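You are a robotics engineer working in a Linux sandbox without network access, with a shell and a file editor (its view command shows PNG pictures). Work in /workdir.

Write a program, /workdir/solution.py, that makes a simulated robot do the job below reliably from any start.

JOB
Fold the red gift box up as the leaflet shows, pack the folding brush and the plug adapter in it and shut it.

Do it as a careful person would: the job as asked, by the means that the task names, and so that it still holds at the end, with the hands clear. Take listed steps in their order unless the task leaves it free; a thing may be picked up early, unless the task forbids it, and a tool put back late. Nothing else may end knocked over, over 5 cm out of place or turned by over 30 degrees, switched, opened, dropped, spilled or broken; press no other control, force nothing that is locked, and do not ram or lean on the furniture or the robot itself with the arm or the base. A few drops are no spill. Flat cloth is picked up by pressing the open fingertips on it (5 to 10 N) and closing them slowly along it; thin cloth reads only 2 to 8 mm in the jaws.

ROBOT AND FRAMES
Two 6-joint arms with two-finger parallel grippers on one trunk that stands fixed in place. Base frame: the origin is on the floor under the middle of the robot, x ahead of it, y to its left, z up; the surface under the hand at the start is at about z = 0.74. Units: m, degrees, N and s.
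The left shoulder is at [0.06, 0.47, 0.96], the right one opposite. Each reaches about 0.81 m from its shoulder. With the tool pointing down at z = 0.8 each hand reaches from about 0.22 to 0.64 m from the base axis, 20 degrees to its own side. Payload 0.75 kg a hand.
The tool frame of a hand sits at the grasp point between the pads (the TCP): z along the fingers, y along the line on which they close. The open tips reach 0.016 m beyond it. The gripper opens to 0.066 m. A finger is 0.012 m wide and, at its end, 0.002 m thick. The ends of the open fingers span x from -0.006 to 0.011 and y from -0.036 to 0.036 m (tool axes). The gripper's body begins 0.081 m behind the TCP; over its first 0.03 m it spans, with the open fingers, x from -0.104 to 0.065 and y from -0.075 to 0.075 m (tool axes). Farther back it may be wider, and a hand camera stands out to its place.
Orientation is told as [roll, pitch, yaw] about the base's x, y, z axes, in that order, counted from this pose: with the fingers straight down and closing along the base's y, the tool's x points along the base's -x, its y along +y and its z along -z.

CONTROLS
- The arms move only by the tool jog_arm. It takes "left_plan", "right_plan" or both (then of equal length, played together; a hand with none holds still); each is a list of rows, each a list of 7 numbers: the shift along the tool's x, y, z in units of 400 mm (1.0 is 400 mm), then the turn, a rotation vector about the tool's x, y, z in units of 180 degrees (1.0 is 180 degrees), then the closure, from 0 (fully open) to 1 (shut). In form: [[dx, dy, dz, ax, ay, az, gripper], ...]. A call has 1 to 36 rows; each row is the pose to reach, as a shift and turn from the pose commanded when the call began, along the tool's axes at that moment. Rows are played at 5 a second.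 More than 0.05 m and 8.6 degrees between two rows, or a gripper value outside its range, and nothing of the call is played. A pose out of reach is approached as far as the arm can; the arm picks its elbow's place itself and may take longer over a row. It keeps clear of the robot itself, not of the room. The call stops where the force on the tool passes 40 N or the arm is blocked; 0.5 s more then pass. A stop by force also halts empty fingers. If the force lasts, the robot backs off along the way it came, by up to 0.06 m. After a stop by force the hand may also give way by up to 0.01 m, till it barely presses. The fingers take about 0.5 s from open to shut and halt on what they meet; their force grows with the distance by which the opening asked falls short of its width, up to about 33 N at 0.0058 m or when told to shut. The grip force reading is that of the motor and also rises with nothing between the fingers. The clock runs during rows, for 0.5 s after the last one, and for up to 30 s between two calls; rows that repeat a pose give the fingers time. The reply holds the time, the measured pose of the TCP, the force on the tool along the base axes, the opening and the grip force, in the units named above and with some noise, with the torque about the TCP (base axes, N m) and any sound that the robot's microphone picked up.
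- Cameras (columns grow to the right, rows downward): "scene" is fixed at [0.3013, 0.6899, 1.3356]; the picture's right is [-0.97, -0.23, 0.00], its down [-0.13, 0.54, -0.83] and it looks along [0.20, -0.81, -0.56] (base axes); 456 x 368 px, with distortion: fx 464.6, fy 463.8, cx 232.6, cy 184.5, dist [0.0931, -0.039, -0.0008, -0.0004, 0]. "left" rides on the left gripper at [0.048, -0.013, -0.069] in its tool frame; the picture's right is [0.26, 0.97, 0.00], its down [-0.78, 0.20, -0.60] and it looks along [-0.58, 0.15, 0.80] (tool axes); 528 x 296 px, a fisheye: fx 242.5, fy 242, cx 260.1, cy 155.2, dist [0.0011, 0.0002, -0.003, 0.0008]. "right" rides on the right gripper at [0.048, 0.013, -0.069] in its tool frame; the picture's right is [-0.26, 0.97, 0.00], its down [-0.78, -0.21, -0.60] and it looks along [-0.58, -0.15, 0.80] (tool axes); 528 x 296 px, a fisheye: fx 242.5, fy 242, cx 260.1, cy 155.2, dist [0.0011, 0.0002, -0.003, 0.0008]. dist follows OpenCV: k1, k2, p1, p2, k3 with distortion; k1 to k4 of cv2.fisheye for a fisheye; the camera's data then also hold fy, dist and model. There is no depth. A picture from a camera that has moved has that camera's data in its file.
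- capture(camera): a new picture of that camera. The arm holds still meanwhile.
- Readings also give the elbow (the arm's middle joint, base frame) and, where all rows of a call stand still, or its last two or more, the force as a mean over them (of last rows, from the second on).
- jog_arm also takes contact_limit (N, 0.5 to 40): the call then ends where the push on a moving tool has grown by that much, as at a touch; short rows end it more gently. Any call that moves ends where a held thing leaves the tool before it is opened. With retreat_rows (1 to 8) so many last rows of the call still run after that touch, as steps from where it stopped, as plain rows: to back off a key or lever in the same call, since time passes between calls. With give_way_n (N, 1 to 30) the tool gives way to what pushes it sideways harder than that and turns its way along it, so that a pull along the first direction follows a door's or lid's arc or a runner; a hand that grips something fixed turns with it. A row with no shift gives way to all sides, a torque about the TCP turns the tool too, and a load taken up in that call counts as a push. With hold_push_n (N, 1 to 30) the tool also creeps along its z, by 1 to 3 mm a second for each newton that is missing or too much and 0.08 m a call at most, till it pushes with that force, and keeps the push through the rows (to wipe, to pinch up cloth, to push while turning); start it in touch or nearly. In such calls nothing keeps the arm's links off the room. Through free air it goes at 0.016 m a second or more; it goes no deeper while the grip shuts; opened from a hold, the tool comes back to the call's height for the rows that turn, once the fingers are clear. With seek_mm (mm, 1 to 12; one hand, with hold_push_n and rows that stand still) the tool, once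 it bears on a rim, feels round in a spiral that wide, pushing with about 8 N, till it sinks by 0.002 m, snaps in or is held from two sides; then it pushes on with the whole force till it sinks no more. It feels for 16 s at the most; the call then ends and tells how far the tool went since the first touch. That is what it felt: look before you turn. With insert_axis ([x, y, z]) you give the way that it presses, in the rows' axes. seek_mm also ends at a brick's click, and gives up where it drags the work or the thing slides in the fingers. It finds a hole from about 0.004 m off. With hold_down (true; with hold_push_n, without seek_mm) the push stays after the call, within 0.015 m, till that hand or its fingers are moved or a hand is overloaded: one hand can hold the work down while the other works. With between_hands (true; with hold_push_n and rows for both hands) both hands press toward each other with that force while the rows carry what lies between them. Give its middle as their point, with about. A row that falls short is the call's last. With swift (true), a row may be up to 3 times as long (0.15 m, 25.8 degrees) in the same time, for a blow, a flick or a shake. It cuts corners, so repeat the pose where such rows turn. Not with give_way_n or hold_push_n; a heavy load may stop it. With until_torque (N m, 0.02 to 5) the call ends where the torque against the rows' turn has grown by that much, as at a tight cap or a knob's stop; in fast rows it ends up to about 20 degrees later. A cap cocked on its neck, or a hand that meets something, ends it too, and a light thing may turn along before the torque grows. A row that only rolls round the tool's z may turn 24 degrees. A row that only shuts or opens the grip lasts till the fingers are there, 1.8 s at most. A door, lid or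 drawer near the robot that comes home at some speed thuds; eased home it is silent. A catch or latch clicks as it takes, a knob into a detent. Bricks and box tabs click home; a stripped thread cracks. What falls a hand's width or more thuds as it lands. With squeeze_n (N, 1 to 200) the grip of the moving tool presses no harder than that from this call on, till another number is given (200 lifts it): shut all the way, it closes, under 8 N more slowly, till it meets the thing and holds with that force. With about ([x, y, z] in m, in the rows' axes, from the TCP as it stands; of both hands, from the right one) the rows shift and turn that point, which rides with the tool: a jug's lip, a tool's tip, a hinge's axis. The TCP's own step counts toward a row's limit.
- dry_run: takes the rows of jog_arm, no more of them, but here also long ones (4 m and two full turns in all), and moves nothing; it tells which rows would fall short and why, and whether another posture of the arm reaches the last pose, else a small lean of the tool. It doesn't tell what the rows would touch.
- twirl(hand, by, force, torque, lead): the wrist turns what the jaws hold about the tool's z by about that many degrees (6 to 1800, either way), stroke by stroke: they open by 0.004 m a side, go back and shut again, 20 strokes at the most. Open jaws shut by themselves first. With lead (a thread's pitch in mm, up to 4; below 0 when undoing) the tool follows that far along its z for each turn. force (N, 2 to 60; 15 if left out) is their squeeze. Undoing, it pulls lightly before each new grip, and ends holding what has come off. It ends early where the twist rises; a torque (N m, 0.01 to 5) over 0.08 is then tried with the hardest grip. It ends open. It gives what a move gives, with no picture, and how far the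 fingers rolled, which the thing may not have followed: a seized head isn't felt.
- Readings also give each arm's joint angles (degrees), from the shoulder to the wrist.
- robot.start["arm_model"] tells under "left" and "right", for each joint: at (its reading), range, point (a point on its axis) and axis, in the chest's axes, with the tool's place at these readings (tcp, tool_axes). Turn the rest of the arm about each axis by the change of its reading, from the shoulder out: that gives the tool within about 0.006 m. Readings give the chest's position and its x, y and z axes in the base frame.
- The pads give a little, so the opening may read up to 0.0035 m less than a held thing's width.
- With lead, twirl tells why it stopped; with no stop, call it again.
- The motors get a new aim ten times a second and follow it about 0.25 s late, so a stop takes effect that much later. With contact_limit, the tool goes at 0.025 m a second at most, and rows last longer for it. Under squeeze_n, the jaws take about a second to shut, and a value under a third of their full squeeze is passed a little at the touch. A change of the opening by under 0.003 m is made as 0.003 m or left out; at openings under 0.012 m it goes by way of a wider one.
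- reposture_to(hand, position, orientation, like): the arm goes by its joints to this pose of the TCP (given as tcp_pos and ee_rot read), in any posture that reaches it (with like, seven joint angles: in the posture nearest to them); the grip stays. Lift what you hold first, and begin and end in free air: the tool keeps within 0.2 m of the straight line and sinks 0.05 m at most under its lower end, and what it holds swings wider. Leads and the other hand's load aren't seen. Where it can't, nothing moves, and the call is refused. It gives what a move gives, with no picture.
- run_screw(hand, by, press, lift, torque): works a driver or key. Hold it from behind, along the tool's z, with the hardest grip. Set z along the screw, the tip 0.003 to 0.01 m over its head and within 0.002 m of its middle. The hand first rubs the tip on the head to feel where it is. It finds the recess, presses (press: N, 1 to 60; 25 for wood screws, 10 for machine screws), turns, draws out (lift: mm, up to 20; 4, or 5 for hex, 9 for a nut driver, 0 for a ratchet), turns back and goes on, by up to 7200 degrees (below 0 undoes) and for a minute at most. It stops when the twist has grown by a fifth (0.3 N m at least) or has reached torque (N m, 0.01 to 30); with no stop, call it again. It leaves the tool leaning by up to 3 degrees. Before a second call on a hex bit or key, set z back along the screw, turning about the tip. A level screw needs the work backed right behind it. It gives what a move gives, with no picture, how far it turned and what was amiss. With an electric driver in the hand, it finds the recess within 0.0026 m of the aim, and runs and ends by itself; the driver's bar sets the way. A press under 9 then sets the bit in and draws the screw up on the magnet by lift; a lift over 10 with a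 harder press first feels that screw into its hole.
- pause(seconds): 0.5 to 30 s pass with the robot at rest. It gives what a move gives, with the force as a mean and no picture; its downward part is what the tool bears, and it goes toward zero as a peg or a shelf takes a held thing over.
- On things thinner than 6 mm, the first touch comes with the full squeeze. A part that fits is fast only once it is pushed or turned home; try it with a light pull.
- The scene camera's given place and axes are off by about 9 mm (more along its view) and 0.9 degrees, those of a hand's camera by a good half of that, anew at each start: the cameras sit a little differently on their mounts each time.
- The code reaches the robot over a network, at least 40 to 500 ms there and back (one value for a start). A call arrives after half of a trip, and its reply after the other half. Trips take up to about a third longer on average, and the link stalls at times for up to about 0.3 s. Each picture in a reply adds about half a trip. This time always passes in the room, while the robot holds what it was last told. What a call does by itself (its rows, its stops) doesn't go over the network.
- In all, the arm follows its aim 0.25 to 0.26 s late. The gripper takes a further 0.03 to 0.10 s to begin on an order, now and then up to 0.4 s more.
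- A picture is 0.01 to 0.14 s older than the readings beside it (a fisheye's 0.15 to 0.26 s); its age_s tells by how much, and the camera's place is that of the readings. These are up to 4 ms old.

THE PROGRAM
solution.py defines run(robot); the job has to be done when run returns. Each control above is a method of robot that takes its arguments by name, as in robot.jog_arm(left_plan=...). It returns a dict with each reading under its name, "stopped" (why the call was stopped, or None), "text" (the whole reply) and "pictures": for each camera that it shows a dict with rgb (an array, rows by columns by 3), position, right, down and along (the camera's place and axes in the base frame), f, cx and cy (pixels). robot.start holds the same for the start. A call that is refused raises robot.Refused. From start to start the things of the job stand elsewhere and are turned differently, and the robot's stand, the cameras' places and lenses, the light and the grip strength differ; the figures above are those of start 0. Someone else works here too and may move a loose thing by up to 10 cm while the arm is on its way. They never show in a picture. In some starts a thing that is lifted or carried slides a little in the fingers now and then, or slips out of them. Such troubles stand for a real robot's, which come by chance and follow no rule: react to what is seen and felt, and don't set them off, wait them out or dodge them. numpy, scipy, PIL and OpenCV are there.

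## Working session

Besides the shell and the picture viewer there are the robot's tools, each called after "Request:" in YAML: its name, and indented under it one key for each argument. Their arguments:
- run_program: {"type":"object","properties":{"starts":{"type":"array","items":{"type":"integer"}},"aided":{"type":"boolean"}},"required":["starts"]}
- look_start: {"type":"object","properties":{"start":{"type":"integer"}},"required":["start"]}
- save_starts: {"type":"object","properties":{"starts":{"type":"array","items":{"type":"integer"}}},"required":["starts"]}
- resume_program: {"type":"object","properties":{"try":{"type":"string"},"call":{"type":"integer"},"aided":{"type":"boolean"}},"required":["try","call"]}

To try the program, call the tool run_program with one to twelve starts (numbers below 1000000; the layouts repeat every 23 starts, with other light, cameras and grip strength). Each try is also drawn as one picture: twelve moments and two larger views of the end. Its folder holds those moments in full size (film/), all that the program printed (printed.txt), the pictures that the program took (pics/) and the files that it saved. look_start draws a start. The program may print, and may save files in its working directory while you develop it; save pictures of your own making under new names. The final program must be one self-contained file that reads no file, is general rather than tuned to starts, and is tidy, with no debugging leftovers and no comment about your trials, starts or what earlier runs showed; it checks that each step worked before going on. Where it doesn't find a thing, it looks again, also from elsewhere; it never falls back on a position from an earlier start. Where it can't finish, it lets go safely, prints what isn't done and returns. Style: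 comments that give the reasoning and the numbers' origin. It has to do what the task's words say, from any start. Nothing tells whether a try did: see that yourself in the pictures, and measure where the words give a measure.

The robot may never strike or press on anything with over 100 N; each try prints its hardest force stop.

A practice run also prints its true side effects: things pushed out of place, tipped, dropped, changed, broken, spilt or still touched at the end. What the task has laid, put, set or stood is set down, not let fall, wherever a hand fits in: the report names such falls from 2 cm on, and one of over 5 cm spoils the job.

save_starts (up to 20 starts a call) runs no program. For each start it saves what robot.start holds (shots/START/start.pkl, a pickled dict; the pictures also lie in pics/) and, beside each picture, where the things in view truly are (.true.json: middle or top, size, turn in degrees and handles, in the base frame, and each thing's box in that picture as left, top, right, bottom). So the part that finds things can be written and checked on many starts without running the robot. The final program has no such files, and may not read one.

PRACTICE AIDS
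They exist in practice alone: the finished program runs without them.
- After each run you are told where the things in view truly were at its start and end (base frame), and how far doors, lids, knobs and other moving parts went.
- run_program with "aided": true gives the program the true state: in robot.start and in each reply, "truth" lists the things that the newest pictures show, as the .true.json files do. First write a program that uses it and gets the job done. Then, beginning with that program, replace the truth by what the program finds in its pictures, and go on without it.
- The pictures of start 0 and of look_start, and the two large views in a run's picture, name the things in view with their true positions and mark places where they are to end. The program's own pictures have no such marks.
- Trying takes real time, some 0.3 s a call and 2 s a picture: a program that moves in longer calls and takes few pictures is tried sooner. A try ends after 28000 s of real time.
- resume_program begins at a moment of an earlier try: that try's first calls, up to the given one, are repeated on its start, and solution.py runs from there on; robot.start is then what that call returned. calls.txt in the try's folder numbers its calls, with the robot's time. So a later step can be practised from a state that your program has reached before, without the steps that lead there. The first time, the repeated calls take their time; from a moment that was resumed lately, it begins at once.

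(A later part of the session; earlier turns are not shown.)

```bash
cd /workdir; cat src/arm.py src/box.py
```

```text
# -------------------------------------------------------------------- arms

class Trouble(Exception):
    """A step did not go as planned."""


DOWN = turn(1, 180)
LINKS = 0.3059, 0.3, 0.2          # upper arm, forearm, wrist to TCP (arm_model)
KINK = np.radians(11.31)          # the upper arm's bend: its angle less the shoulder's reading
LIMITS = np.radians([[-175, -92.7, -9.3, -175, -105, -175], [175, 81.3, 166.7, 175, 126, 175]])
STIFFNESS = np.degrees([0.9, 4.6, 4.0, 0.6, 0.65, 0.18])  # N m / rad, from pressing on the table
JOINTS = [0, 1, 3, 4, 5, 6]       # of the seven readings; the third never moves


class Arm:
    """Kinematics and servo model of one arm.

    `err` holds what the readings don't know: the base's turn and shift (6), the joints'
    zero errors (6) and the camera's mount (6). Poses that include it are called true.
    """

    def __init__(self, hand, start):
        self.hand = hand
        self.mirror = np.array([-1, 1, 1, -1, 1, -1]) if hand == "left" else np.ones(6)
        self.kink = np.array([0, KINK, -KINK, 0, 0, 0])
        self.shoulder = np.add(start["arm_model"][hand]["point"][1], start["chest position"])
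        self.err = np.zeros(18)
        self.update(start)
        self.mount = inv(self.read) @ camera_pose(start["pictures"][hand])
        self.command = self.read      # the pose last commanded
        self.aim = self.q             # the joints that command is to give
        self.sense = np.zeros(6)      # the way each joint last moved
        self.closure = 0.0

    def update(self, reply):
        R = Rotation.from_euler("xyz", reply[self.hand + "_ee_rot"], degrees=True).as_matrix()
        self.read = pose(R, reply[self.hand + "_tcp_pos"]) @ DOWN
        q = np.radians(reply[self.hand + "_joint angles"])[JOINTS] * self.mirror + self.kink
        self.q = self.refine(q, self.read)
        self.gap = 1000 * reply[self.hand + "_finger_gap"]
        self.force = np.array(reply.get(self.hand + "_mean force", reply[self.hand + "_force"]))

    def chain(self, q, err):
        """Frames after each joint, and the tool's."""
        q = np.asarray(q) + err[6:12]
        T, frames = pose(p=self.shoulder) @ twist(err), []
        for i, (axis, length) in enumerate(zip((2, 1, 1, 2, 1, 2), (0, 0, LINKS[0], LINKS[1], 0, 0))):
            T = T @ pose(p=length * Z) @ about(axis, q[..., i])
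            frames.append(T)
        return frames + [T @ pose(p=LINKS[2] * Z)]

    def fk(self, q, err=None):
        return self.chain(q, self.err if err is None else err)[-1]

    def nominal(self, q):
        return self.fk(q, np.zeros(18))

    def axes(self, q):
        """Origins and axes of the joints, and the tool's pose."""
        frames = self.chain(q, np.zeros(18))
        axes = [T[:3, k] for T, k in zip(frames, (2, 1, 1, 2, 1, 2))]
        return np.array(frames)[:6, :3, 3], np.array(axes), frames[-1]

    def refine(self, q, read):
        """The joint readings are rounded to 0.1 degrees; the pose reading is finer."""
        at, axes, T = self.axes(q)
        J = np.vstack([np.cross(axes, T[:3, 3] - at).T, 0.1 * axes.T])
        e = np.r_[read[:3, 3] - T[:3, 3], 0.1 * rotvec(read[:3, :3] @ T[:3, :3].T)]
        return q + np.linalg.solve(J.T @ J + 1e-4 * np.eye(6), J.T @ e)

    def ik(self, T):
        """Joints for true poses, elbow up and wrist not flipped; NaN where out of reach."""
        T = inv(pose(p=self.shoulder) @ twist(self.err)) @ T
        x, y, z = np.moveaxis(T[..., :3, 3] - LINKS[2] * T[..., :3, 2], -1, 0)
        a, b = LINKS[:2]
        cos = (x * x + y * y + z * z - a * a - b * b) / (2 * a * b)
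        bend = np.arccos(np.where(np.abs(cos) < 1, cos, np.nan))
        waist = np.arctan2(y, x)
        lift = np.arctan2(np.hypot(x, y), z) - np.arctan2(b * np.sin(bend), a + b * np.cos(bend))
        M = about(1, -lift - bend) @ about(2, -waist) @ T
        wrist = [np.arctan2(M[..., 1, 2], M[..., 0, 2]), np.arccos(np.clip(M[..., 2, 2], -1, 1)),
                 np.arctan2(M[..., 2, 1], -M[..., 2, 0])]
        return np.stack([waist, lift, bend] + wrist, -1) - self.err[6:12]

    def slack(self, q):
        """Degrees left along a joint path (last but one axis) to a limit or a singular posture."""
        room = np.degrees(np.minimum(q - LIMITS[0], LIMITS[1] - q))
        room[..., 1] *= 2         # a degree at the shoulder is worth more than one at the wrist
        room[..., 2] = np.minimum(room[..., 2], np.degrees(q[..., 2]) - 15)
        room[..., 4] = np.minimum(room[..., 4], np.degrees(q[..., 4]) - 8)
        jump = np.abs(np.diff(q, axis=-2)).max((-1, -2), initial=0) > 2.2
        return np.where(jump, -99, np.nan_to_num(room, nan=-99).min((-1, -2)))

    @property
    def now(self):
        return self.fk(self.q)

    @property
    def goal(self):
        return self.fk(self.aim)

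    @property
    def empty(self):
        return self.gap < 66 * (1 - self.closure) + 1.5

    def heading(self, points):
        """The direction (degrees) from the shoulder to points."""
        x, y, _ = np.moveaxis(points - self.shoulder, -1, 0)
        return np.degrees(np.arctan2(y, x))

    def camera(self, q, err=None):
        err = self.err if err is None else err
        return self.fk(q, err) @ self.mount @ twist(err[12:])

    def parts(self, q, gap):
        """Points that span the hand's parts, the forearm and the upper arm."""
        frames = self.chain(q, self.err)
        return [apply(frames[-1], p) for p in hand_parts(gap)] + [apply(frames[i], LINK_POINTS) for i in (2, 1)]

    def clearance(self, q, gap, points):
        """Least distance (mm) of hand and forearm from the points and the robot's stand, for each posture."""
        frames = self.chain(q, self.err)
        p = apply(inv(frames[2]), points)
        p[..., 2] -= np.clip(p[..., 2], 0, LINKS[1])
        forearm = 1000 * np.linalg.norm(p, axis=-1).min(-1, initial=1) - 45
        hand = apply(self.nominal(q), hand_points(gap))
        stand = 1000 * np.maximum(hand[..., 0] - STAND[0], hand[..., 2] - STAND[1]).min(-1)
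        # The stand's limits have their own margin, so they weigh less than real things.
        stand = np.where(stand > 0, 10 + 3 * stand, stand)
        return np.minimum(hand_distance(frames[-1], gap, points), np.minimum(forearm, stand))

    def lead(self, q, push):
        """The command that brings the soft joints to q and has them push with that force (N).

        Each joint sags under the links' weight and trails its command by a friction band;
        masses and bands were fitted to free moves.
        """
        at, axes, T = self.axes(q)
        weight = np.zeros(6)
        for mass, centre, n in ((0.8, (at[1] + at[2]) / 2, 2), (0.75, (at[2] + at[4]) / 2, 4),
                                (0.75, apply(T, mm(-15, 0, -120)), 6), (0.1, apply(T, mm(0, 0, -148)), 5)):
            weight[:n] += np.sum(axes[:n] * np.cross(centre - at[:n], -9.81 * mass * Z), 1)
        sag = np.radians([0, 0.158, 0.18, 0.65, 0.45, 0]) * weight
        band = np.radians([0.26, 0.13 + 0.08 * abs(weight[1]), 0.45, 0.12, 0.09, 0.22])
        self.sense = np.clip(self.sense + (q - self.aim) / np.radians(0.08), -1, 1)
        self.aim = q
        return q - sag + self.sense * band + np.cross(axes, T[:3, 3] - at) @ push / STIFFNESS


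def closure_for(gap):
    return float(np.clip(1 - gap / 66, 0, 1))


class Body:
    """Plays paths of true poses on the robot and takes pictures."""

    def __init__(self, robot):
        self.robot = robot
        self.arms = [Arm(hand, robot.start) for hand in ("left", "right")]
        self.reply = robot.start

    def call(self, control, **arguments):
        try:
            reply = getattr(self.robot, control)(**arguments)
        except self.robot.Refused as refusal:
            raise Trouble(f"{control} was refused: {refusal}")
        if "left_tcp_pos" in reply:
            self.reply = reply
            for arm in self.arms:
                arm.update(reply)
        return reply

    def sync(self, arm, q):
        """Go to joints q close by. Rows are relative to the last command; this makes it known exactly."""
        q = arm.lead(q, np.zeros(3))
        T = arm.nominal(q)
        like = np.zeros(7)
        like[JOINTS] = np.degrees((q - arm.kink) * arm.mirror)
        angles = Rotation.from_matrix((T @ DOWN)[:3, :3]).as_euler("xyz", degrees=True)
        self.call("reposture_to", hand=arm.hand, position=T[:3, 3].tolist(), orientation=angles.tolist(),
                  like=like.tolist())
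        arm.command = T

    def play(self, arm, joints, gap=None, push=0.0, hold=0, **options):
        self.together([(arm, joints, gap, push)], hold, **options)

    def together(self, tracks, hold=0, **options):
        """Play equally long tracks (arm, joints, gaps in mm, push in N: downward or a vector)."""
        arms, paths = [track[0] for track in tracks], []
        for arm, joints, gap, push in tracks:
            gaps = np.broadcast_to(66 * (1 - arm.closure) if gap is None else gap, len(joints))
            push = -push * Z if np.isscalar(push) else push
            paths.append([(arm.nominal(arm.lead(q, push)), closure_for(g)) for q, g in zip(joints, gaps)])
        rows, last = [], [arm.command for arm in arms]
        for goals in zip(*paths):
            n = max(len(polyline([A, B], 0.048, 8.3)) - 1 for A, (B, _) in zip(last, goals))
            rows += [[(between(A, B, k / n), c) for A, (B, c) in zip(last, goals)] for k in range(1, n + 1)]
            last = [B for B, _ in goals]
        rows += rows[-1:] * hold
        for i in range(0, len(rows), 36):
            plans = {arm.hand + "_plan": [] for arm in arms}
            for row in rows[i:i + 36]:
                for arm, (T, closure) in zip(arms, row):
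                    D = inv(arm.command) @ T
                    plans[arm.hand + "_plan"].append([*D[:3, 3] / 0.4, *rotvec(D[:3, :3]) / np.pi, closure])
            reply = self.call("jog_arm", **{k: np.array(v).tolist() for k, v in plans.items()}, **options)
            stopped = reply["stopped"]
            for arm, (T, closure) in zip(arms, row):
                arm.command, arm.closure = T, closure
                if stopped:
                    arm.command, arm.aim = arm.read, arm.q
            if stopped:
                raise Trouble(f"the arm was stopped: {reply['stopped']}")

    def go(self, arm, *poses, step=0.015, degrees=5, **how):
        """Follow straight pieces through true poses."""
        joints = arm.ik(polyline([arm.goal, *poses], step, degrees))
        if arm.slack(joints) < -4:
            raise Trouble(f"the {arm.hand} arm cannot follow its path")
        self.play(arm, joints[1:], **how)

    def swing(self, arm, *postures, **how):
        """Go through postures along straight lines in joint space."""
        corners = [arm.aim, *postures]
        dense = np.vstack([np.linspace(a, b, int(np.abs(b - a).max() / 0.015) + 2) for a, b in zip(corners, postures)])
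        poses, keep = arm.fk(dense), [0]
        for i in range(1, len(dense)):
            d, a = apart(poses[keep[-1]], poses[i])
            if d > 0.03 or a > 6.5:
                keep.append(i)
        self.play(arm, np.vstack([dense[keep[1:]], postures[-1]]), **how)

    def wait(self, seconds):
        self.call("pause", seconds=seconds)

    def picture(self, arm=None):
        name = arm.hand if arm else "scene"
        pic = dict(self.call("capture", camera=name)["pictures"][name], arm=arm)
        if arm:
            pic.update(q=arm.refine(arm.q, camera_pose(pic) @ inv(arm.mount)), gap=arm.gap)
        return pic


# ----------------------------------------------------------------- the box
# The box's frame has its origin on the table under the middle of the base and +y toward
# the lid. Sizes are in mm, measured on pictures of the flat blank.

CARD = 3.0
Panel = namedtuple("Panel", "parent heading distance corners")


def blank_panels():
    """Each panel hangs on a crease that lies `distance` from the origin, toward `heading`."""
    def whole(*half):
        return np.array(half + tuple((-x, y) for x, y in half[::-1]), float)

    panels = {
        "base": Panel(None, 0, 0, whole((91.5, -66.5), (91.5, 66.5))),
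        "front": Panel("base", -90, 66.5, whole((92, -123.5), (92, -66.5))),
        "rim": Panel("front", -90, 123.5, whole((88.8, -130.5), (89, -123.5))),
        "inner": Panel("rim", -90, 130.5, whole((33, -187), (34.5, -190), (65, -190), (66.5, -187),
                                                (86.5, -187), (88.8, -130.5))),
        "back": Panel("base", 90, 66.5, whole((92, 66.5), (92, 123.8))),
        "lid": Panel("back", 90, 123.8, whole((88, 123.8), (88, 246.6))),
        "flap": Panel("lid", 90, 246.6, whole((82, 246.6), (70.5, 295))),
    }
    side = np.array([(91.5, -63.2), (148.5, -63.2), (148.5, 63.2), (91.5, 63.2)])
    ear = np.array([(94.5, 63.2), (146.5, 63.2), (146.5, 104.3), (137, 122.5), (94.5, 122.5)])
    wing = np.array([(87, 128.3), (96, 130), (107, 137), (117, 148), (127, 163), (137, 182), (137, 221.5),
                     (87, 239.8)])
    for name, k, heading in (("right", 1, 0), ("left", -1, 180)):
        panels[f"{name}_side"] = Panel("base", heading, 91.5, side * (k, 1))
        panels[f"{name}_front_ear"] = Panel(f"{name}_side", -90, 63.2, ear * (k, -1))
        panels[f"{name}_back_ear"] = Panel(f"{name}_side", 90, 63.2, ear * (k, 1))
        panels[f"{name}_wing"] = Panel("lid", heading, 87, wing * (k, 1))
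    return panels


PANELS = blank_panels()
SIDES, EARS, WINGS = ([name for name in PANELS if name.endswith(kind)] for kind in ("side", "ear", "wing"))
CREASES = {name: turn(2, p.heading) @ move(p.distance, 0, CARD / 2) for name, p in PANELS.items()}


def border(corners, step):
    """Points along a polygon, with the direction in which it goes on from each."""
    points, ways = [], []
    for a, b in zip(corners, np.roll(corners, -1, 0)):
        n = int(np.ceil(np.linalg.norm(b - a) / step))
        points += list(np.linspace(a, b, n, endpoint=False))
        ways += [unit(b - a)] * n
    return np.array(points), np.array(ways)


def face(corners, step=12):
    """Points (m) all over a panel, in the middle of the card."""
    ticks = [np.arange(a + step / 2, b - step / 3, step) for a, b in zip(corners.min(0), corners.max(0))]
    grid = np.stack(np.meshgrid(*ticks), -1).reshape(-1, 2)
    inside = [cv2.pointPolygonTest(corners.astype(np.float32), p.tolist(), False) > 0 for p in grid]
    flat = np.vstack([border(corners, 8)[0], grid[np.array(inside, bool)]])
    return np.c_[flat, np.full(len(flat), CARD / 2)] / 1000


FACES = {name: face(panel.corners) for name, panel in PANELS.items()}


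class Box(dict):
    """The box's place (x, y in mm, yaw) and the angles of its creases; arrays give stacks of poses."""

    def __missing__(self, name):
        return 0.0

    def but(self, **changes):
        return Box(self, **changes)

    @property
    def pose(self):
        return move(self["x"], self["y"], 1000 * TABLE) @ turn(2, self["yaw"])

    def frames(self):
        """For each panel the motion that takes it from the flat blank to its place in the box's frame."""
        frames = {"base": np.eye(4)}
        for name, panel in list(PANELS.items())[1:]:
            frames[name] = frames[panel.parent] @ CREASES[name] @ turn(1, -self[name]) @ inv(CREASES[name])
        return frames

    def point(self, name, *flat):
        return apply(self.frames()[name], mm(*flat))

    def hinge(self, name):
        """Frame on the parent's inner face at a crease: x out across it, y along it, z up."""
        return self.frames()[PANELS[name].parent] @ CREASES[name] @ move(0, 0, CARD / 2)

    def points(self, names=PANELS):
        frames = self.frames()
        return np.vstack([apply(frames[name], FACES[name]) for name in names] + [np.zeros((0, 3))])
```

```bash
cd /workdir; cat src/vision.py src/calibrate.py
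```

```text
# ------------------------------------------------------------ seeing the box
# The box is found by laying its model on the red in the pictures: first by area, which
# works from far off, then edge by edge, which is good to a fraction of a pixel.

def edge_table():
    """All panels' borders in 5 mm pieces: panel number, start, middle, direction, and whether red."""
    rows = []
    for number, panel in enumerate(PANELS.values()):
        starts, ways = border(panel.corners, 5)
        rows.append((np.full(len(starts), number), starts / 1000, (starts + np.roll(starts, -1, 0)) / 2000, ways))
    number, starts, middles, ways = map(np.concatenate, zip(*rows))
    # Edges cut across the flutes show the brown core, so only the face beside them is red.
    return number, starts, middles, np.c_[ways, 0 * number], np.abs(ways[:, 1]) < 0.5


EDGE_PANEL, EDGE_START, EDGE_MIDDLE, EDGE_WAY, EDGE_RED = edge_table()
EDGE_CUTS = np.flatnonzero(np.diff(EDGE_PANEL)) + 1


class View:
    """A picture, the camera's true pose, and which pixels are surely card or surely not."""

    def __init__(self, pic, camera, robot_parts=()):
        self.pic, self.camera = pic, camera
        self.rgb = cv2.GaussianBlur(pic["rgb"].astype(np.float32), (0, 0), 0.7)
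        self.size = np.array(self.rgb.shape[1::-1])
        self.red = self.rgb[..., 0] - self.rgb[..., 1:].max(2)
        parts = [apply(inv(camera), part) for part in robot_parts]
        hulls = [cv2.convexHull(project(pic, p[p[:, 2] > 0.01]).astype(np.float32))[:, 0]
                 for p in parts if (p[:, 2] > 0.01).any()]
        self.open = 1.0 - cv2.dilate(self.fill(hulls), np.ones((15, 15)))
        if pic["model"] == "fisheye":         # its picture ends in a circle
            rows, columns = np.indices(self.open.shape)
            self.open[np.hypot(columns - pic["cx"], rows - pic["cy"]) > 1.05 * pic["f"]] = 0
        # Card has 0.5 to 0.6 of this share, lit or in shadow; wood and a warmly lit mat stay under 0.27.
        share = self.red / (self.rgb[..., 0] + 25)
        light = self.rgb[..., 1:].mean(2)
        clear = (share < 0.23) & (light > 0.25 * np.percentile(light, 92))
        self.vote = (self.open * (1.0 * (share > 0.33) - clear)).astype(np.float32)

    def fill(self, polygons, zoom=1):
        mask = np.zeros(self.size[::-1] * zoom, np.uint8)
        for polygon in polygons:
            corners = ((np.clip(polygon, -900, 1500) + 0.5) * zoom - 0.5) * 16
            cv2.fillPoly(mask, [corners.round().astype(np.int32)], 1, shift=4)
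        return mask

    def pixels(self, points):
        """Where points of the room appear, and whether that is within the picture and not behind the robot."""
        points = apply(inv(self.camera), points)
        uv = project(self.pic, points)
        within = (points[..., 2] > 0.01) & (uv > 2).all(-1) & (uv < self.size - 3).all(-1)
        column, row = np.moveaxis(np.clip(uv, 0, self.size - 1).astype(int), -1, 0)
        return uv, within & (self.open[row, column] > 0)

    def at(self, image, points):
        """An image's values at a table of points of the room; NaN where they aren't seen."""
        uv, seen = self.pixels(points)
        return np.where(seen, sample(image, uv), np.nan)


def panel_frames(box, camera):
    return inv(camera) @ box.pose @ np.array(list(box.frames().values()))


def on_panels(frames, number, points):
    return (frames[number, :3, :3] @ points[..., None])[..., 0] + frames[number, :3, 3]


def edge_height(frames, depth):
    """Height in the flat card of the red edge: depth 0 is the face toward the camera, 1 the other."""
    inner_face_seen = inv(frames)[EDGE_PANEL, 2, 3] > 0
    return np.where(inner_face_seen, 1 - depth * EDGE_RED, depth * EDGE_RED) * CARD / 1000


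def silhouette(view, frames, depths=(0,), zoom=1):
    polygons = []
    for depth in depths:
        points = on_panels(frames, EDGE_PANEL, np.c_[EDGE_START, edge_height(frames, depth)])
        polygons += [uv for uv, z in zip(np.split(project(view.pic, points), EDGE_CUTS),
                                         np.split(points[:, 2], EDGE_CUTS)) if z.max() > 0]
    return view.fill(polygons, zoom)


def outline(view, frames):
    """The model's edge points that lie on its outline: panel number, flat place, pixel, outward normal."""
    mask = silhouette(view, frames, (0, 0.5, 1), zoom=3)
    keep = np.r_[np.ones_like(EDGE_RED), EDGE_RED]
    number, way = np.r_[EDGE_PANEL, EDGE_PANEL][keep], np.r_[EDGE_WAY, EDGE_WAY][keep]
    flat = np.vstack([np.c_[EDGE_MIDDLE, edge_height(frames, depth)] for depth in (0, 1)])[keep]
    points = on_panels(frames, number, flat)
    uv = project(view.pic, points)
    along = project(view.pic, on_panels(frames, number, flat + way / 1000)) - uv
    normal = unit(along[:, ::-1] * (1, -1) + 1e-9)
    free = [sample(mask, (uv[:, None] + k * normal[:, None] * [[0.6], [3], [5]] + 0.5) * 3 - 0.5).max(1) == 0
            for k in (1, -1)]
    ok = (free[0] != free[1]) & (points[:, 2] > 0.01) & (uv > 4).all(1) & (uv < view.size - 5).all(1)
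    return number[ok], flat[ok], uv[ok], (normal * np.where(free[0], 1, -1)[:, None])[ok]


def match(view, frames, reach):
    """For each outline point the nearest step from card to background, up to `reach` pixels away."""
    number, flat, uv, normal = outline(view, frames)
    if not len(uv):
        return number, flat, uv, normal
    steps = np.arange(-reach - 3, reach + 3.1, 0.5)
    line = uv[:, None] + normal[:, None] * steps[:, None]
    red, vote, offsets = sample(view.red, line), sample(view.vote, line), steps[6:-6]
    drop = (red[:, 4:-8] - red[:, 8:-4]) * (vote[:, :-12] > 0.5) * (vote[:, 12:] < -0.5)
    best = np.clip(np.argmax(drop * (1 - 0.4 * np.abs(offsets) / reach), 1), 1, len(offsets) - 2)
    a, b, c = (drop[np.arange(len(uv)), best + k] for k in (-1, 0, 1))
    offset = offsets[best] + np.clip(0.25 * (a - c) / (a - 2 * b + c - 1e-9), -0.25, 0.25)
    ok = (b > 8) & (a > 0) & (c > 0) & (b >= a) & (b >= c)
    return number[ok], flat[ok], (uv + normal * offset[:, None])[ok], normal[ok]


def climb(score, x, count, sizes):
    """Compass search in the first `count` numbers of x."""
    best = score(x)
    for size in sizes:
        for _ in range(8):
            before = best
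            for step in np.vstack([np.eye(len(x))[:count], -np.eye(len(x))[:count]]) * size:
                value = score(x + step)
                if value > best:
                    best, x = value, x + step
            if best == before:
                break
    return x


def fit_area(views, state, x, count, scans=()):
    """Fit by area. state(x) gives the panels' frames in each view; x is in standard deviations."""
    areas = [max(silhouette(view, frames).sum(), 2000) for view, frames in zip(views, state(x))]

    def score(x):
        covered = [cv2.sumElems(view.vote * silhouette(view, frames))[0] for view, frames in zip(views, state(x))]
        return np.mean(np.divide(covered, areas)) - 0.001 * np.abs(x).sum()

    x = climb(score, x, count, (2, 1))
    for i, values in scans:
        x = max([x] + [np.where(np.arange(len(x)) == i, value, x) for value in values], key=score)
    return climb(score, x, count, (1, 0.5, 0.25))


def fit_edges(views, state, x, reaches=(10, 5, 3, 2)):
    """Fit by edges. Gives x, its information matrix, and how many points of the outline were met."""
    for reach in reaches:
        found = [match(view, frames, reach) for view, frames in zip(views, state(x))]

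        def misses(x):
            return np.concatenate([((project(view.pic, on_panels(frames, number, flat)) - uv) * normal).sum(1)
                                   for view, frames, (number, flat, uv, normal) in zip(views, state(x), found)] + [x])

        fit = least_squares(misses, x, loss="cauchy", f_scale=max(reach / 4, 0.7), max_nfev=6)
        x = fit.x
    return x, fit.jac.T @ fit.jac, int((np.abs(fit.fun[:-len(x)]) < 1.5).sum())


def agreement(views, box):
    """The share of the model's area in the pictures that is red, and that area in pixels."""
    votes = np.concatenate([view.vote[silhouette(view, panel_frames(box, view.camera)) > 0] for view in views])
    return np.sum(votes > 0) / max(np.sum(votes != 0), 1), np.sum(votes != 0)


def see_box(views, box, loose=(), shift=12.0):
    """Fit the box to the views. It may have shifted (mm); `loose` creases may be at any angle."""
    spread = {"x": shift, "y": shift, "yaw": shift / 3, **dict.fromkeys(loose, 12.0)}
    count = len(spread)
    # A crease that was never bent is flat; the others may have crept by a few degrees.
    spread.update({name: 2.0 for name in PANELS if box[name] and name not in spread})

    def model(x):
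        return box.but(**{name: box[name] + spread[name] * value for name, value in zip(spread, x)})

    def state(x):
        return [panel_frames(model(x), view.camera) for view in views]

    scans = [(3 + i, (np.arange(-15, 111, 15) - box[name]) / spread[name]) for i, name in enumerate(loose)]
    x, information, _ = fit_edges(views, state, fit_area(views, state, np.zeros(len(spread)), count, scans))
    doubt = np.sqrt(np.diag(np.linalg.inv(information))) * list(spread.values())
    return model(x), Box(zip(spread, doubt))


def locate_camera(view, box):
    """The camera's pose in the box's frame and its information matrix, or None if too little is seen."""
    spread = np.array([0.03, 0.03, 0.03, 0.01, 0.01, 0.01])

    def state(x):
        return [panel_frames(box, view.camera @ twist(x * spread))]

    x, information, met = fit_edges([view], state, fit_area([view], state, np.zeros(6), 6), (20, 10, 5, 3, 2))
    if met < 60:
        return None
    return inv(box.pose) @ view.camera @ twist(x * spread), information / np.outer(spread, spread)


# The table seen from above, in cells of 4 mm.
CELL = 0.004
CELLS = np.stack(np.meshgrid(np.arange(0, 0.9, CELL), np.arange(-0.7, 0.7, CELL), TABLE, indexing="ij"), -1)[:, :, 0]


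def mean_seen(values, extra=1e-6):
    """Mean over the views that saw something; `extra` more views are taken to have seen nothing there."""
    return np.nansum(values, 0) / (np.isfinite(values).sum(0) + extra)


def find_blank(views):
    """The flat blank's place, searched all over the table, and the share of it that was seen red."""
    votes = np.nansum([view.at(view.vote, CELLS) for view in views], 0)
    votes, found = np.clip(votes, -1, 1).astype(np.float32), []
    for yaw in range(-180, 180, 3):
        shape = np.zeros((161, 161), np.float32)
        for panel in PANELS.values():
            corners = panel.corners @ turn(2, yaw)[:2, :2].T / 1000 / CELL + 80
            cv2.fillPoly(shape, [(corners[:, ::-1] * 16).round().astype(np.int32)], 1, shift=4)
        scores = cv2.filter2D(votes, -1, shape / shape.sum(), borderType=cv2.BORDER_CONSTANT)
        x, y, _ = 1000 * CELLS.reshape(-1, 3)[scores.argmax()]
        found.append((scores.max(), x, y, yaw))
    share, x, y, yaw = max(found)
    return Box(x=x, y=y, yaw=yaw), share


# ------------------------------------------------------------- calibration
# The flat blank is a known target: each picture of it tells where a hand's camera truly
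# is, and a dozen of them give the 18 errors of that arm.

# How large the errors come (rad, m): base, joint zeros of shoulder to wrist, camera mount.
ERROR_SIZES = np.repeat([0.01, 0.005, 0.015, 0.05, 0.008, 0.005], 3)
# What those errors can't explain, such as play and flexing (rad, m).
PLAY = np.repeat([0.004, 0.0008], 3)

Sight = namedtuple("Sight", "q camera weight")


def small_twists(D):
    return np.concatenate([rotvec(D[..., :3, :3]), D[..., :3, 3]], -1)


def sight_of(view, box):
    found = locate_camera(view, box)
    if found:
        doubt = np.linalg.inv(found[1]) + np.diag(PLAY ** 2)
        return Sight(view.pic["q"], found[0], np.linalg.cholesky(np.linalg.inv(doubt)).T)


def fit_errors(sights, box):
    """Set the arms' errors from their sights. Gives the blank's place and each arm's number of good sights."""
    stacks = {arm: [np.array(column) for column in zip(*rows)] for arm, rows in sights.items() if rows}

    def split(x):
        return box.but(x=x[0], y=x[1], yaw=x[2]), x[3:].reshape(-1, 18) * ERROR_SIZES

    def misses(x):
        placed, errors = split(x)
        return [(weight @ small_twists(inv(placed.pose @ camera) @ arm.camera(q, err))[..., None])[..., 0]
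                for (arm, (q, camera, weight)), err in zip(stacks.items(), errors)]

    x = np.concatenate([[box["x"], box["y"], box["yaw"]]] + [arm.err / ERROR_SIZES for arm in stacks])
    x = least_squares(lambda x: np.r_[np.vstack(misses(x)).ravel(), x[3:]], x, loss="cauchy", f_scale=2.5,
                      ftol=1e-4).x
    placed, errors = split(x)
    for arm, err in zip(stacks, errors):
        arm.err = err
    return placed, [int(np.sum(np.linalg.norm(miss, axis=1) < 6)) for miss in misses(x)]


def telling_postures(arm, pic, box, things, count, seed):
    """Postures over the blank that together tell the most about the arm's errors, in a short order."""
    random, n = np.random.default_rng(seed).uniform, 5000
    aims = apply(box.pose, np.c_[random(-0.12, 0.12, n), random(-0.15, 0.25, n), np.zeros(n)])
    T = (pose(p=aims) @ turn(2, arm.heading(aims) + random(-70, 70, n)) @ turn(1, -random(0, 60, n)) @ DOWN
         @ turn(2, random(-180, 180, n)) @ turn(1, 12) @ move(0, 0, -random(110, 230, n)))
    q = arm.ik(T)
    near = np.linalg.norm(T[:, :2, 3] - apply(box.pose, mm(0, 50, 0))[:2], axis=1) < 0.23
    high = apply(T, hand_points(66)[::3])[..., 2].min(1) > TABLE + 0.085
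    q = q[(arm.slack(q[:, None]) > 10) & near & high & (T[:, 0, 3] > 0.2)]
    cameras = arm.camera(q)
    # The fingers fill the lower two fifths of the picture.
    uv = project(pic, apply(inv(cameras) @ box.pose, box.points()[::20]))
    seen = ((uv > 0) & (uv < np.multiply(pic["rgb"].shape[1::-1], (1, 0.6)))).all(-1).mean(1)
    q = q[np.argsort(-seen)[:250]]
    q = q[arm.clearance(q, 66, things) > 50]
    steps = [small_twists(inv(arm.camera(q)) @ arm.camera(q, arm.err + step)) for step in np.diag(ERROR_SIZES) / 100]
    J = np.stack(steps, -1) * 100 / PLAY[:, None]
    gains, known, chosen = np.swapaxes(J, 1, 2) @ J, np.eye(18), []
    for _ in range(count):
        worth = np.linalg.slogdet(known + gains)[1]
        worth[chosen] = 0
        chosen.append(worth.argmax())
        known = known + gains[chosen[-1]]
    return sorted(q[chosen], key=lambda q: q[3] + q[5])
```

```bash
cd /workdir; cat src/room.py src/items.py src/bench.py; cat devrun.py; cat lib.py; cat t3.py; cat fake.py; cat exp.py
```

```text
# ---------------------------------------------------------------- the room

def brightness(view):
    return np.log(view.rgb[..., 1:].mean(2) + 10)


def greenness(view):
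    """0.1 to 0.25 on the green mat, over 0.45 on the brush, at most 0 on the rest."""
    return (view.rgb[..., 1] - view.rgb[..., 0]) / (view.rgb[..., 1] + 25)


def table_edge(views, box):
    """y of the table's right edge: the sharpest straight fall in brightness on that side of the box."""
    light = np.array([view.at(brightness(view), CELLS) for view in views])
    falls = mean_seen(light[:, :, 2:] - light[:, :, :-2], 0.3)[int(0.25 / CELL):int(0.72 / CELL)]
    y = CELLS[0, 1:-1, 1]
    return y[np.argmax(np.median(falls, 0) * (y < box["y"] / 1000 - 0.05))]


def neighbour_heights(views):
    """Heights of what stands on the green mat next door: its cells that no picture shows green."""
    green = np.array([view.at(greenness(view), CELLS) for view in views])
    card = mean_seen([view.at(view.vote, CELLS) for view in views]) > 0.3
    mat = (green > 0.075) & (green < 0.35)
    mostly = mean_seen(np.where(np.isfinite(green), mat, np.nan)) > 0.5
    count, _, boxes, _ = cv2.connectedComponentsWithStats(cv2.morphologyEx(mostly.astype(np.uint8), cv2.MORPH_OPEN,
                                                                           np.ones((3, 3))))
    heights = np.zeros(CELLS.shape[:2])
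    boxes = boxes[1:][boxes[1:, 4] * CELL ** 2 > 0.004]
    if len(boxes):
        column, row = boxes[:, :2].min(0) + 3
        # The pegs along its side are under 0.055 m high; farther in stands a bowl of 0.11 m.
        heights[row:, column:] = 0.055
        heights[row + 15:, column + 32:] = 0.12
        bare = (mat.sum(0) >= 2) | mostly | card
        heights *= cv2.morphologyEx(np.uint8(~bare), cv2.MORPH_OPEN, np.ones((3, 3))) | (heights > 0.1)
    return heights


class Room:
    """What stands on the table around the box, and where the table ends."""

    def __init__(self, heights, edge=-1.0):
        self.edge = edge
        tops = (CELLS + heights[..., None] * Z)[::4, ::4][heights[::4, ::4] > 0]
        self.points = tops[(tops[:, 0] < 0.8) & (np.abs(tops[:, 1]) < 0.55)]
        self.distance = 1000 * CELL * cv2.distanceTransform(np.uint8(heights == 0), cv2.DIST_L2, 3)

    @classmethod
    def unknown(cls):
        """Before the table has been surveyed, anything on its far half may be 0.1 m high."""
        return cls(0.1 * (CELLS[..., 0] > 0.55))

    def margin(self, points):
        """Distance (mm) of points on the table from the nearest thing that stands on it."""
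        index = ((points[..., :2] - CELLS[0, 0, :2]) / CELL + 0.5).astype(int)
        row, column = np.moveaxis(np.clip(index, 0, np.subtract(self.distance.shape, 1)), -1, 0)
        return self.distance[row, column]


# ---------------------------------------------------------- seeing the items
# An item's frame stands on the table under the middle of its body, x along it. It is
# found by probes: pairs of places just inside and outside the edges of its faces, of
# which one must be lighter (or greener) than the other.

Item = namedtuple("Item", "name size ends channel contrast probes")


def face_probes(middle, u, v, sign, share=0.8):
    """Probes (place, way out, face's normal, sign) round a face with half sides u and v."""
    normal = unit(np.cross(u, v))
    return [(middle + k * a + t * b, k * unit(a), normal, sign)
            for a, b in ((u, v), (v, u)) for k in (1, -1)
            for t in np.linspace(-share, share, 2 + int(np.linalg.norm(b) / 8))]


def adapter_probes(length, width, height):
    """Its top is lighter than all around it; its sides and its two prongs are darker."""
    u, v, w = np.diag([length, width, height]) / 2
    probes = face_probes(2 * w, u, v, 1)
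    for out, along in ((u, v), (v, -u), (-u, -v), (-v, u)):
        probes += face_probes(out + w, along, w, -1, 0.6)
    return probes + [(np.array([x, y + k, height / 2]), 1.5 * k * Y, Z, -1)
                     for x in (28, 32, 36) for y in (-9, 9) for k in (-1, 1)]


def probe_table(probes):
    return [np.array(column, float) for column in zip(*probes)]


# Sizes in mm from the pictures; `ends` is how far it reaches along -x and +x, prongs included.
ADAPTER = Item("plug adapter", (45.5, 37.5, 22), (23, 41), brightness, 0.15,
               probe_table(adapter_probes(45.5, 37.5, 22)))
BRUSH = Item("folding brush", (96, 41, 20), (48, 48), greenness, 0.3,
             probe_table(face_probes(20 * Z, 47.5 * X, 19.5 * Y, 1, 0.6)))


def item_points(item, T):
    """Points on the item's top."""
    half = item.size[1] / 2
    corners = np.array([(-item.ends[0], -half), (item.ends[1], -half), (item.ends[1], half), (-item.ends[0], half)])
    return apply(T, face(corners) + (item.size[2] - CARD / 2) / 1000 * Z)


def item_scores(item, views, images, T, width):
    """How well the item fits at each pose (0 to 1), with probes that reach `width` mm to either side."""
    place, way, normal, sign = item.probes
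    inner, outer = (apply(T, (place + k * width * way) / 1000) for k in (-1, 1))
    total, weights = 0, 0
    for view, image in zip(views, images):
        step = np.tanh(sign * (view.at(image, inner) - view.at(image, outer)) / item.contrast)
        sight = apply(inv(T), view.camera[:3, 3])
        # A face counts by its size in the picture.
        weight = np.isfinite(step) * np.maximum(unit(sight) @ normal.T, 0) * (0.3 / np.linalg.norm(sight, axis=1))[:, None] ** 2
        total, weights = total + np.nansum(weight * step, 1), weights + weight.sum(1)
    return total / (weights + 0.05 * len(place))


def find_item(item, views, allowed, floor=0.0):
    """The item's best pose on the allowed cells, `floor` mm above the table, and its score."""
    images = [item.channel(view).astype(np.float32) for view in views]
    # Only a small thing has edges in two directions close together; the mats' borders don't.
    corners = []
    for view, image in zip(views, images):
        uv, seen = view.pixels(CELLS + (floor + 0.7 * item.size[2]) / 1000 * Z)
        strength = np.sqrt(np.abs(cv2.cornerMinEigenVal(sample(image, uv), int(item.size[0] / 4))))
        near = np.linalg.norm(CELLS - view.camera[:3, 3], axis=-1) < 0.5
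        card = cv2.blur(np.float32(sample(view.vote, uv) > 0), (5, 5)) > 0.4
        corners.append(np.where(cv2.erode(np.uint8(seen & near), np.ones((5, 5))), strength * ~card, np.nan))
    corners = (mean_seen(corners, 0.3) * allowed).astype(np.float32)
    peaks = np.argwhere((corners == cv2.dilate(corners, np.ones((9, 9)))) & (corners > 0))
    found = [(0, np.eye(4))]
    for row, column in sorted(peaks, key=lambda peak: -corners[tuple(peak)])[:12]:
        T = pose(p=CELLS[row, column]) @ move(0, 0, floor)
        for shift, angle, width in ((6 * np.arange(-4, 5), 15 * np.arange(24), 5),
                                    (2 * np.arange(-3, 4), 4 * np.arange(-3, 4), 3),
                                    (0.7 * np.arange(-3, 4), np.arange(-3, 4), 2)):
            x, y, yaw = np.array(list(product(shift, shift, angle))).T
            tried = T @ move(x, y, 0) @ turn(2, yaw)
            scores = item_scores(item, views, images, tried, width)
            T = tried[scores.argmax()]
        found.append((scores.max(), T))
    score, T = max(found, key=lambda pair: pair[0])
    return T, score


# --------------------------------------------------------------- the bench

class Bench(Body):
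    """The robot, with what it knows of the box and the room."""

    def __init__(self, robot):
        super().__init__(robot)
        self.box = None
        self.room = Room()

    def other(self, arm):
        return self.arms[1 - self.arms.index(arm)]

    def things(self, arm):
        """Points on all that this arm must not hit."""
        other = self.other(arm)
        card = [apply(self.box.pose, self.box.points())] if self.box else []
        return np.vstack(card + [self.room.points] + other.parts(other.q, other.gap))

    def route(self, arm, goal, gap):
        """A way through free air: out in a straight line, across by the joints, in in a straight line."""
        things = self.things(arm)

        def exits(T, gap):
            for back, up in ((0, 0), (0, 50), (50, 0), (50, 50), (0, 110), (90, 0), (60, 110), (0, 170)):
                end = move(0, 0, up) @ T @ move(0, 0, -back)
                q = arm.ik(polyline([T, end], 0.015, 5))
                if arm.slack(q[1:]) > -2:
                    room = arm.clearance(q, gap, things)
                    if room.min() > min(room[0], 8) - 1.5:
                        yield back + up, end, q[-1]

        ways = product(exits(arm.goal, arm.gap), list(exits(goal, gap)), (0, 70, 150))
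        best = 8, None
        for (out, start, q0), (back, _, q1), rise in sorted(ways, key=lambda w: w[0][0] + w[1][0] + w[2]):
            middle = arm.ik(move(0, 0, rise) @ arm.fk((q0 + q1) / 2))
            q = np.vstack([np.linspace(q0, middle, 14), np.linspace(middle, q1, 14)])
            if not arm.slack(q) > -2:
                continue
            lowest = 1000 * (apply(arm.fk(q), hand_points(gap))[..., 2].min() - TABLE)
            room = min(arm.clearance(q, max(gap, arm.gap), things).min(), lowest + 10)
            if room > best[0]:
                best = room, ([start] if out else [], [middle, q1] if rise else [q1], [goal] if back else [])
            if room > 25:
                break
        return best[1]

    def reach(self, arm, goal, gap=None):
        """Bring the hand to a true pose, clear of everything."""
        gap = arm.gap if gap is None else gap
        way = self.route(arm, goal, gap)
        if not way:
            raise Trouble(f"the {arm.hand} arm has no free way")
        out, across, back = way
        if out:
            self.go(arm, *out)
        self.swing(arm, *across, gap=gap)
        self.sync(arm, arm.aim)
        if back:
            self.go(arm, *back, hold=1)

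    # ---- looking

    def view(self, arm=None):
        pic = self.picture(arm)
        camera = arm.camera(pic["q"]) if arm else camera_pose(pic)
        return View(pic, camera, [part for arm in self.arms for part in arm.parts(arm.q, arm.gap)])

    def aim_camera(self, arm, target, distance=340, slope=40, veer=0):
        """Put the hand's camera that far (mm) from the target, looking down on it from its own side."""
        things, gap = self.things(arm), 66 if arm.empty else arm.gap
        changes = product((0, 50, 100, 160), (0, -12, 12, -24), (0, -20, 20, -40, 40))
        for farther, steeper, aside in sorted(changes, key=lambda c: c[0] / 3 + abs(c[1]) + abs(c[2]) * 0.7):
            # The clear part of the picture lies about 18 degrees off the fingers' axis.
            T = (pose(p=target) @ turn(2, arm.heading(target) + veer + aside) @ turn(1, -slope - steeper)
                 @ move(0, 0, distance + farther) @ turn(1, 18) @ DOWN @ move(-48, 0, 69))
            q = arm.ik(T)[None]
            if arm.slack(q) > 5 and arm.clearance(q, gap, things)[0] > 40:
                if apart(T, arm.goal)[0] > 0.03 or apart(T, arm.goal)[1] > 8 or gap > arm.gap + 5:
                    self.reach(arm, T, gap)
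                return
        raise Trouble(f"the {arm.hand} hand has no place to look from")

    def overview(self, veer=0):
        """Both hands stand back and look at the box."""
        points = apply(self.box.pose, self.box.points())
        target = (points.min(0) + points.max(0)) / 2
        for arm in sorted(self.arms, key=lambda arm: np.linalg.norm(arm.goal[:3, 3] - target)):
            self.aim_camera(arm, target, veer=veer * np.sign(arm.shoulder[1]))
        return [self.view(arm) for arm in self.arms]

    def park(self, arm):
        """Out of the other arm's way."""
        side = np.sign(arm.shoulder[1])
        self.reach(arm, move(350, 380 * side, 1020) @ turn(2, -30 * side) @ DOWN)

    def find_blank(self):
        """Search the scene picture and, if that isn't enough, the hands' pictures from more and more places."""
        views = [self.view()]
        for y in (None, 0, -200, 200):
            if y is not None:
                for arm in self.arms:
                    self.aim_camera(arm, mm(380, y, 740), distance=400)
                views += [self.view(arm) for arm in self.arms] + [self.view()]
            box, share = find_blank(views)
            if share > 0.4:
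                self.box = box
                self.box, share = find_blank(views + self.overview())
                if share > 0.7:
                    return
        raise Trouble("the flat box was not found")

    def calibrate(self):
        """Find the blank and the arms' errors; anew if the blank was moved meanwhile."""
        for arm in self.arms:
            self.sync(arm, arm.q)
        for attempt in range(4):
            self.find_blank()
            sights, views = {arm: [] for arm in self.arms}, []

            def note(view):
                sight = sight_of(view, self.box)
                views.append(view)
                if sight:
                    sights[view.pic["arm"]].append(sight)
                    self.box, good = fit_errors(sights, self.box)
                    return good

            for view in self.overview():
                note(view)
            for arm in self.arms:
                self.park(self.other(arm))
                pic = views[self.arms.index(arm)].pic
                for q in telling_postures(arm, pic, self.box, self.things(arm), 10, attempt):
                    if self.route(arm, arm.fk(q), 66):
                        self.reach(arm, arm.fk(q), 66)
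                        note(self.view(arm))
            last = self.overview()
            good = [note(view) for view in last][-1]
            for view in views:
                view.camera = view.pic["arm"].camera(view.pic["q"])
            before, after = (see_box(pair, self.box)[0] for pair in (views[:2], last))
            shift, angle = apart(before.pose, after.pose)
            if good and min(good) >= 9 and shift < 0.003 and angle < 1:
                return views
        raise Trouble("the arms could not be calibrated")

# ======================= dev wrapper
import pickle,os,sys,traceback,time
np.set_printoptions(linewidth=200,suppress=True,precision=1)
NAMES={'lid':'lid','lid flap':'flap','back wall':'back','left lid wing':'left_wing','right lid wing':'right_wing','left front ear':'left_front_ear','right front ear':'right_front_ear','left back ear':'left_back_ear','right back ear':'right_back_ear','left side':'left_side','right side':'right_side','front wall':'front','wall top':'rim','inner wall':'inner'}
SHORT={n:(''.join(w[0] for w in n.split('_')).upper() if '_' in n else n) for n in PANELS}
PIV={'lid':(0,123.8),'flap':(0,246.6),'back':(0,66.5),'left_wing':(-87,185.5),'right_wing':(87,185.5),'left_front_ear':(-120.7,-63.2),'right_front_ear':(120.7,-63.2),'left_back_ear':(-120.7,63.2),'right_back_ear':(120.7,63.2),'left_side':(-91.5,0),'right_side':(91.5,0),'front':(0,-66.5),'rim':(0,-123.5),'inner':(0,-130.5)}
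def truth_box(things,old=None,guess=None):
    T={t['name'].replace('red gift box ',''):t for t in things}
    B=Box(old or {}); parts={NAMES[k]:t for k,t in T.items() if k in NAMES}
    for n,t in parts.items(): B[n]=t['now']
    t=T.get('red gift box')
    if t: B.update(x=t['centre'][0]*1000,y=t['centre'][1]*1000,yaw=t['yaw'])
    if 'inside' in T: B['yaw']=T['inside']['yaw']
    ref=guess or old
    if ref and abs(wrap(B['yaw']-ref['yaw']))>135: B['yaw']=wrap(B['yaw']+180)
    def known(n): return n=='base' or (n in parts and known(PANELS[n][0]))
    use=[n for n in parts if known(PANELS[n][0])]
    if use:
        x0=np.array([B['x'],B['y'],B['yaw']],float)
        def res(x):
            b=B.but(x=x[0],y=x[1],yaw=x[2]); fr=b.frames(); F=b.pose
            return np.r_[np.concatenate([(apply(F@fr[n],mm(*PIV[n],1.5))-parts[n]['pivot'])[:2]*1000 for n in use]),(x-x0)*([1,1,1] if t else [.001,.001,.01])]
        x=least_squares(res,x0,max_nfev=5).x; B.update(x=x[0],y=x[1],yaw=x[2])
    B.seen=set(parts); B.lift=(t['centre'][2]-.7415,t.get('tilt')) if t else None
    return B
def brief(B,skip=True):
    return '(%.0f %.0f %.1f) '%(B['x'],B['y'],B['yaw'])+' '.join('%s%s%.0f'%(SHORT[n],'=' if n in getattr(B,'seen',PANELS) else '~',B[n]) for n in PANELS if n!='base' and abs(B[n])>1.5 and not(skip and n in SIDES+EARS+['front'] and abs(B[n]-88.5)<2.6) and not(skip and n in('rim','inner') and B['inner']>90))+(' UP%.0f,%s'%(B.lift[0]*1000,B.lift[1]) if getattr(B,'lift',None) and (B.lift[0]>.0015 or (B.lift[1] or 0)>1) else '')
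class DevBench(Bench):
    def __init__(s,robot):
        s.calls=0; s.log=[]; s.seen=robot.start.get('truth',[]); s._tb=None; s._old=None; s.npic=0; s.wall=0
        super().__init__(robot)
    def call(s,control,**k):
        t=time.time(); r=super().call(control,**k); s.calls+=1; s.wall+=time.time()-t
        if 'truth' in r: s.seen=r['truth']; s._old=s._tb or s._old; s._tb=None
        for l in r['text'].split('\n'):
            if any(w in l for w in('heard','stopped','short')) and 'truth' not in l: print('   ',s.calls,'NOTE',l[:200])
        return r
    def view(s,arm=None):
        v=super().view(arm); s.npic+=1
        s.log.append(dict(call=s.calls,pic={k:(x.hand if k=='arm' and x else x) for k,x in v.pic.items()},camera=v.camera,open=np.packbits(v.open>0),truth=s.seen,box=s.box and dict(s.box),err=[a.err for a in s.arms]))
        return v
    @property
    def true(s):
        if s._tb is None: s._tb=truth_box(s.seen,s._old,s.box)
        return s._tb
    def tell(s,a,tag=''):
        if not s.seen: print(s.calls,tag,a.hand[0],'gap %.1f'%a.gap); return
        F=inv(s.box.pose); T=F@a.now; D=F@a.goal
        print(s.calls,tag,a.hand[0],'off',(T[:3,3]-D[:3,3])*1000,'F',np.round(F[:3,:3]@a.force),'gap %.1f'%a.gap,brief(s.true))
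    def mark(s,name):
        rb,lg=s.robot,s.log; s.robot=None; s.log=[]
        pickle.dump(s,open('ck_%s_%d.pkl'%(name,s.calls),'wb')); s.robot,s.log=rb,lg; print('MARK',name,s.calls,'pics',s.npic,'wall %.0f cpu %.0f sim %.0f'%(s.wall,time.process_time(),s.reply['time_s']))
def run(robot):
    sys.stdout.reconfigure(line_buffering=True) if hasattr(sys.stdout,'reconfigure') else None
    if robot.start['time_s']>0.5: b=pickle.load(open('/workdir/resume.pkl','rb')); b.robot=robot
    else: b=DevBench(robot)
    try: body(b,robot.start['time_s']>0.5)
    except Exception: traceback.print_exc(file=sys.stdout)
    finally: pickle.dump(b.log,open('log.pkl','wb'))
import json,pickle,glob,time,sys
from PIL import Image
for f in 'geo shape arm box vision'.split()+[f for f in 'calibrate room items bench fold pack shut main'.split() if glob.glob(f'/workdir/src/{f}.py')]: exec(compile(open(f'/workdir/src/{f}.py').read(),f'src/{f}.py','exec'))
np.set_printoptions(linewidth=200,suppress=True,precision=2)
def start(s): return pickle.load(open(f'/workdir/shots/{s}/start.pkl','rb'))
def truth(s):
    T={}
    for c in ['scene','left','right']:
        for t in json.load(open(f'/workdir/shots/{s}/pics/000_{c}.true.json'))['things']: T.setdefault(t['name'],t)
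    return T
def box_true(T):
    b=T['red gift box']; a=b['yaw']; c=np.array(b['centre'])
    if 'red gift box lid flap' in T:
        v=np.array(T['red gift box lid flap']['pivot'])-b['centre']; a=np.degrees(np.arctan2(-v[0],v[1]))
    return Box(x=c[0]*1000,y=c[1]*1000,yaw=a)
def draw(box,view,k=2,camera=None):
    im=cv2.resize(view.pic['rgb'],None,fx=k,fy=k,interpolation=cv2.INTER_CUBIC); fr=panel_frames(box,view.camera if camera is None else camera)
    hid=cv2.resize(1-view.open,None,fx=k,fy=k)>.5; im[hid]=im[hid]//2+np.uint8([0,0,60])
    uv=project(view.pic,on_panels(fr,EDGE_PANEL,np.c_[EDGE_START,edge_height(fr,0)]))
    for p in np.split(uv,EDGE_CUTS): cv2.polylines(im,[np.round(((np.clip(p,-900,1500)+.5)*k-.5)*16).astype(np.int32)],True,(0,255,0),1,cv2.LINE_AA,4)
    return im
def tile(ims,cols,out='v/a.png'):
    h=max(i.shape[0] for i in ims); w=max(i.shape[1] for i in ims); W=np.zeros((h*((len(ims)+cols-1)//cols),w*cols,3),np.uint8)
    for j,i in enumerate(ims): W[j//cols*h:j//cols*h+i.shape[0],j%cols*w:j%cols*w+i.shape[1]]=i
    Image.fromarray(W).save(out)
def load_views(run):
    L=pickle.load(open(glob.glob(f'/workdir/runs/{run}*/log.pkl')[0] if '_' not in run else f'/workdir/runs/{run}/log.pkl','rb')); out=[]
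    s=int(run.split('start')[1])%23; arms={h:Arm(h,start(s)) for h in('left','right')}
    for e in L:
        v=View(e['pic'],e['camera']); v.open=np.unpackbits(e['open'])[:v.open.size].reshape(v.open.shape).astype(float); v.vote=(v.vote*v.open).astype(np.float32); v.e=e; out.append(v)
    return out
from lib import *
ims=[]
for s in (8,10,5,21,1,14):
    A=load_views(f'064_start{s}'); V=A[-8:]; B=Box(A[-1].e['box']); t0=time.time()
    e=table_edge(V,B); H=neighbour_heights(V); r=Room(H,e)
    m=np.stack([mean_seen([v.at(v.rgb[...,k].copy(),CELLS) for v in V]) for k in range(3)],-1).astype(np.uint8)
    m[H>0]=m[H>0]//2+np.uint8([100,0,100]); m[H>.1]//=2; m[:,int(round((e+.7)/CELL))]=(255,255,0)
    ims.append(cv2.resize(m[::-1,::-1][:,20:-20],None,fx=1.4,fy=1.4)); print(s,'edge %.3f'%e,len(r.points),'%.1f'%(time.time()-t0),end=' ')
    ok=(CELLS[...,1]>e+.01)&(CELLS[...,0]>.2)&(CELLS[...,0]<.75)&(H==0)
    for it in (ADAPTER,BRUSH):
        t0=time.time(); T,sc=find_item(it,V,ok); t=truth(s)[it.name]; F=pose(p=[*t['centre'][:2],TABLE])@turn(2,t['yaw']+(90 if it is ADAPTER else 0))@move(-9*(it is ADAPTER),0,0)
        D=inv(F)@T; print('|%.2f'%sc,D[:2,3]*1000,'%.0f'%np.degrees(np.arctan2(D[1,0],D[0,0])),'%.1fs'%(time.time()-t0),end=' ')
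        far=np.linalg.norm(CELLS-F[:3,3],axis=-1)>.1; print('(%.2f)'%find_item(it,V,ok&far)[1],end='')
    print()
tile(ims,3)
# kinematic stand-in for the robot: perfect tracking, no physics, no pictures
class Fake:
    class Refused(Exception): pass
    def __init__(s,start): s.start=start
_fe=fit_errors
def fit_errors(sights,box):
    r=_fe(sights,box); print('  fit',[len(v) for v in sights.values()],r[1],brief(r[0])); return r
def body(b,resumed):
    views=b.calibrate(); print(brief(b.box),'true',brief(b.true))
    for a in b.arms: v=a.err; print(a.hand,np.degrees(v[:3]),v[3:6]*1e3,np.degrees(v[6:12]),np.degrees(v[12:15]),v[15:]*1e3)
    b.mark('cal')
    L,R=b.arms
    for a,y in ((L,300),(L,100),(R,-100),(R,-300)):
        b.aim_camera(a,mm(570,y,740),distance=300,slope=30); b.view(a)
    for a,y in ((R,-50),(L,150)):
        b.aim_camera(a,mm(570,y,740),distance=300,slope=40,veer=-30*np.sign(a.shoulder[1])); b.view(a)
    b.mark('survey')
```

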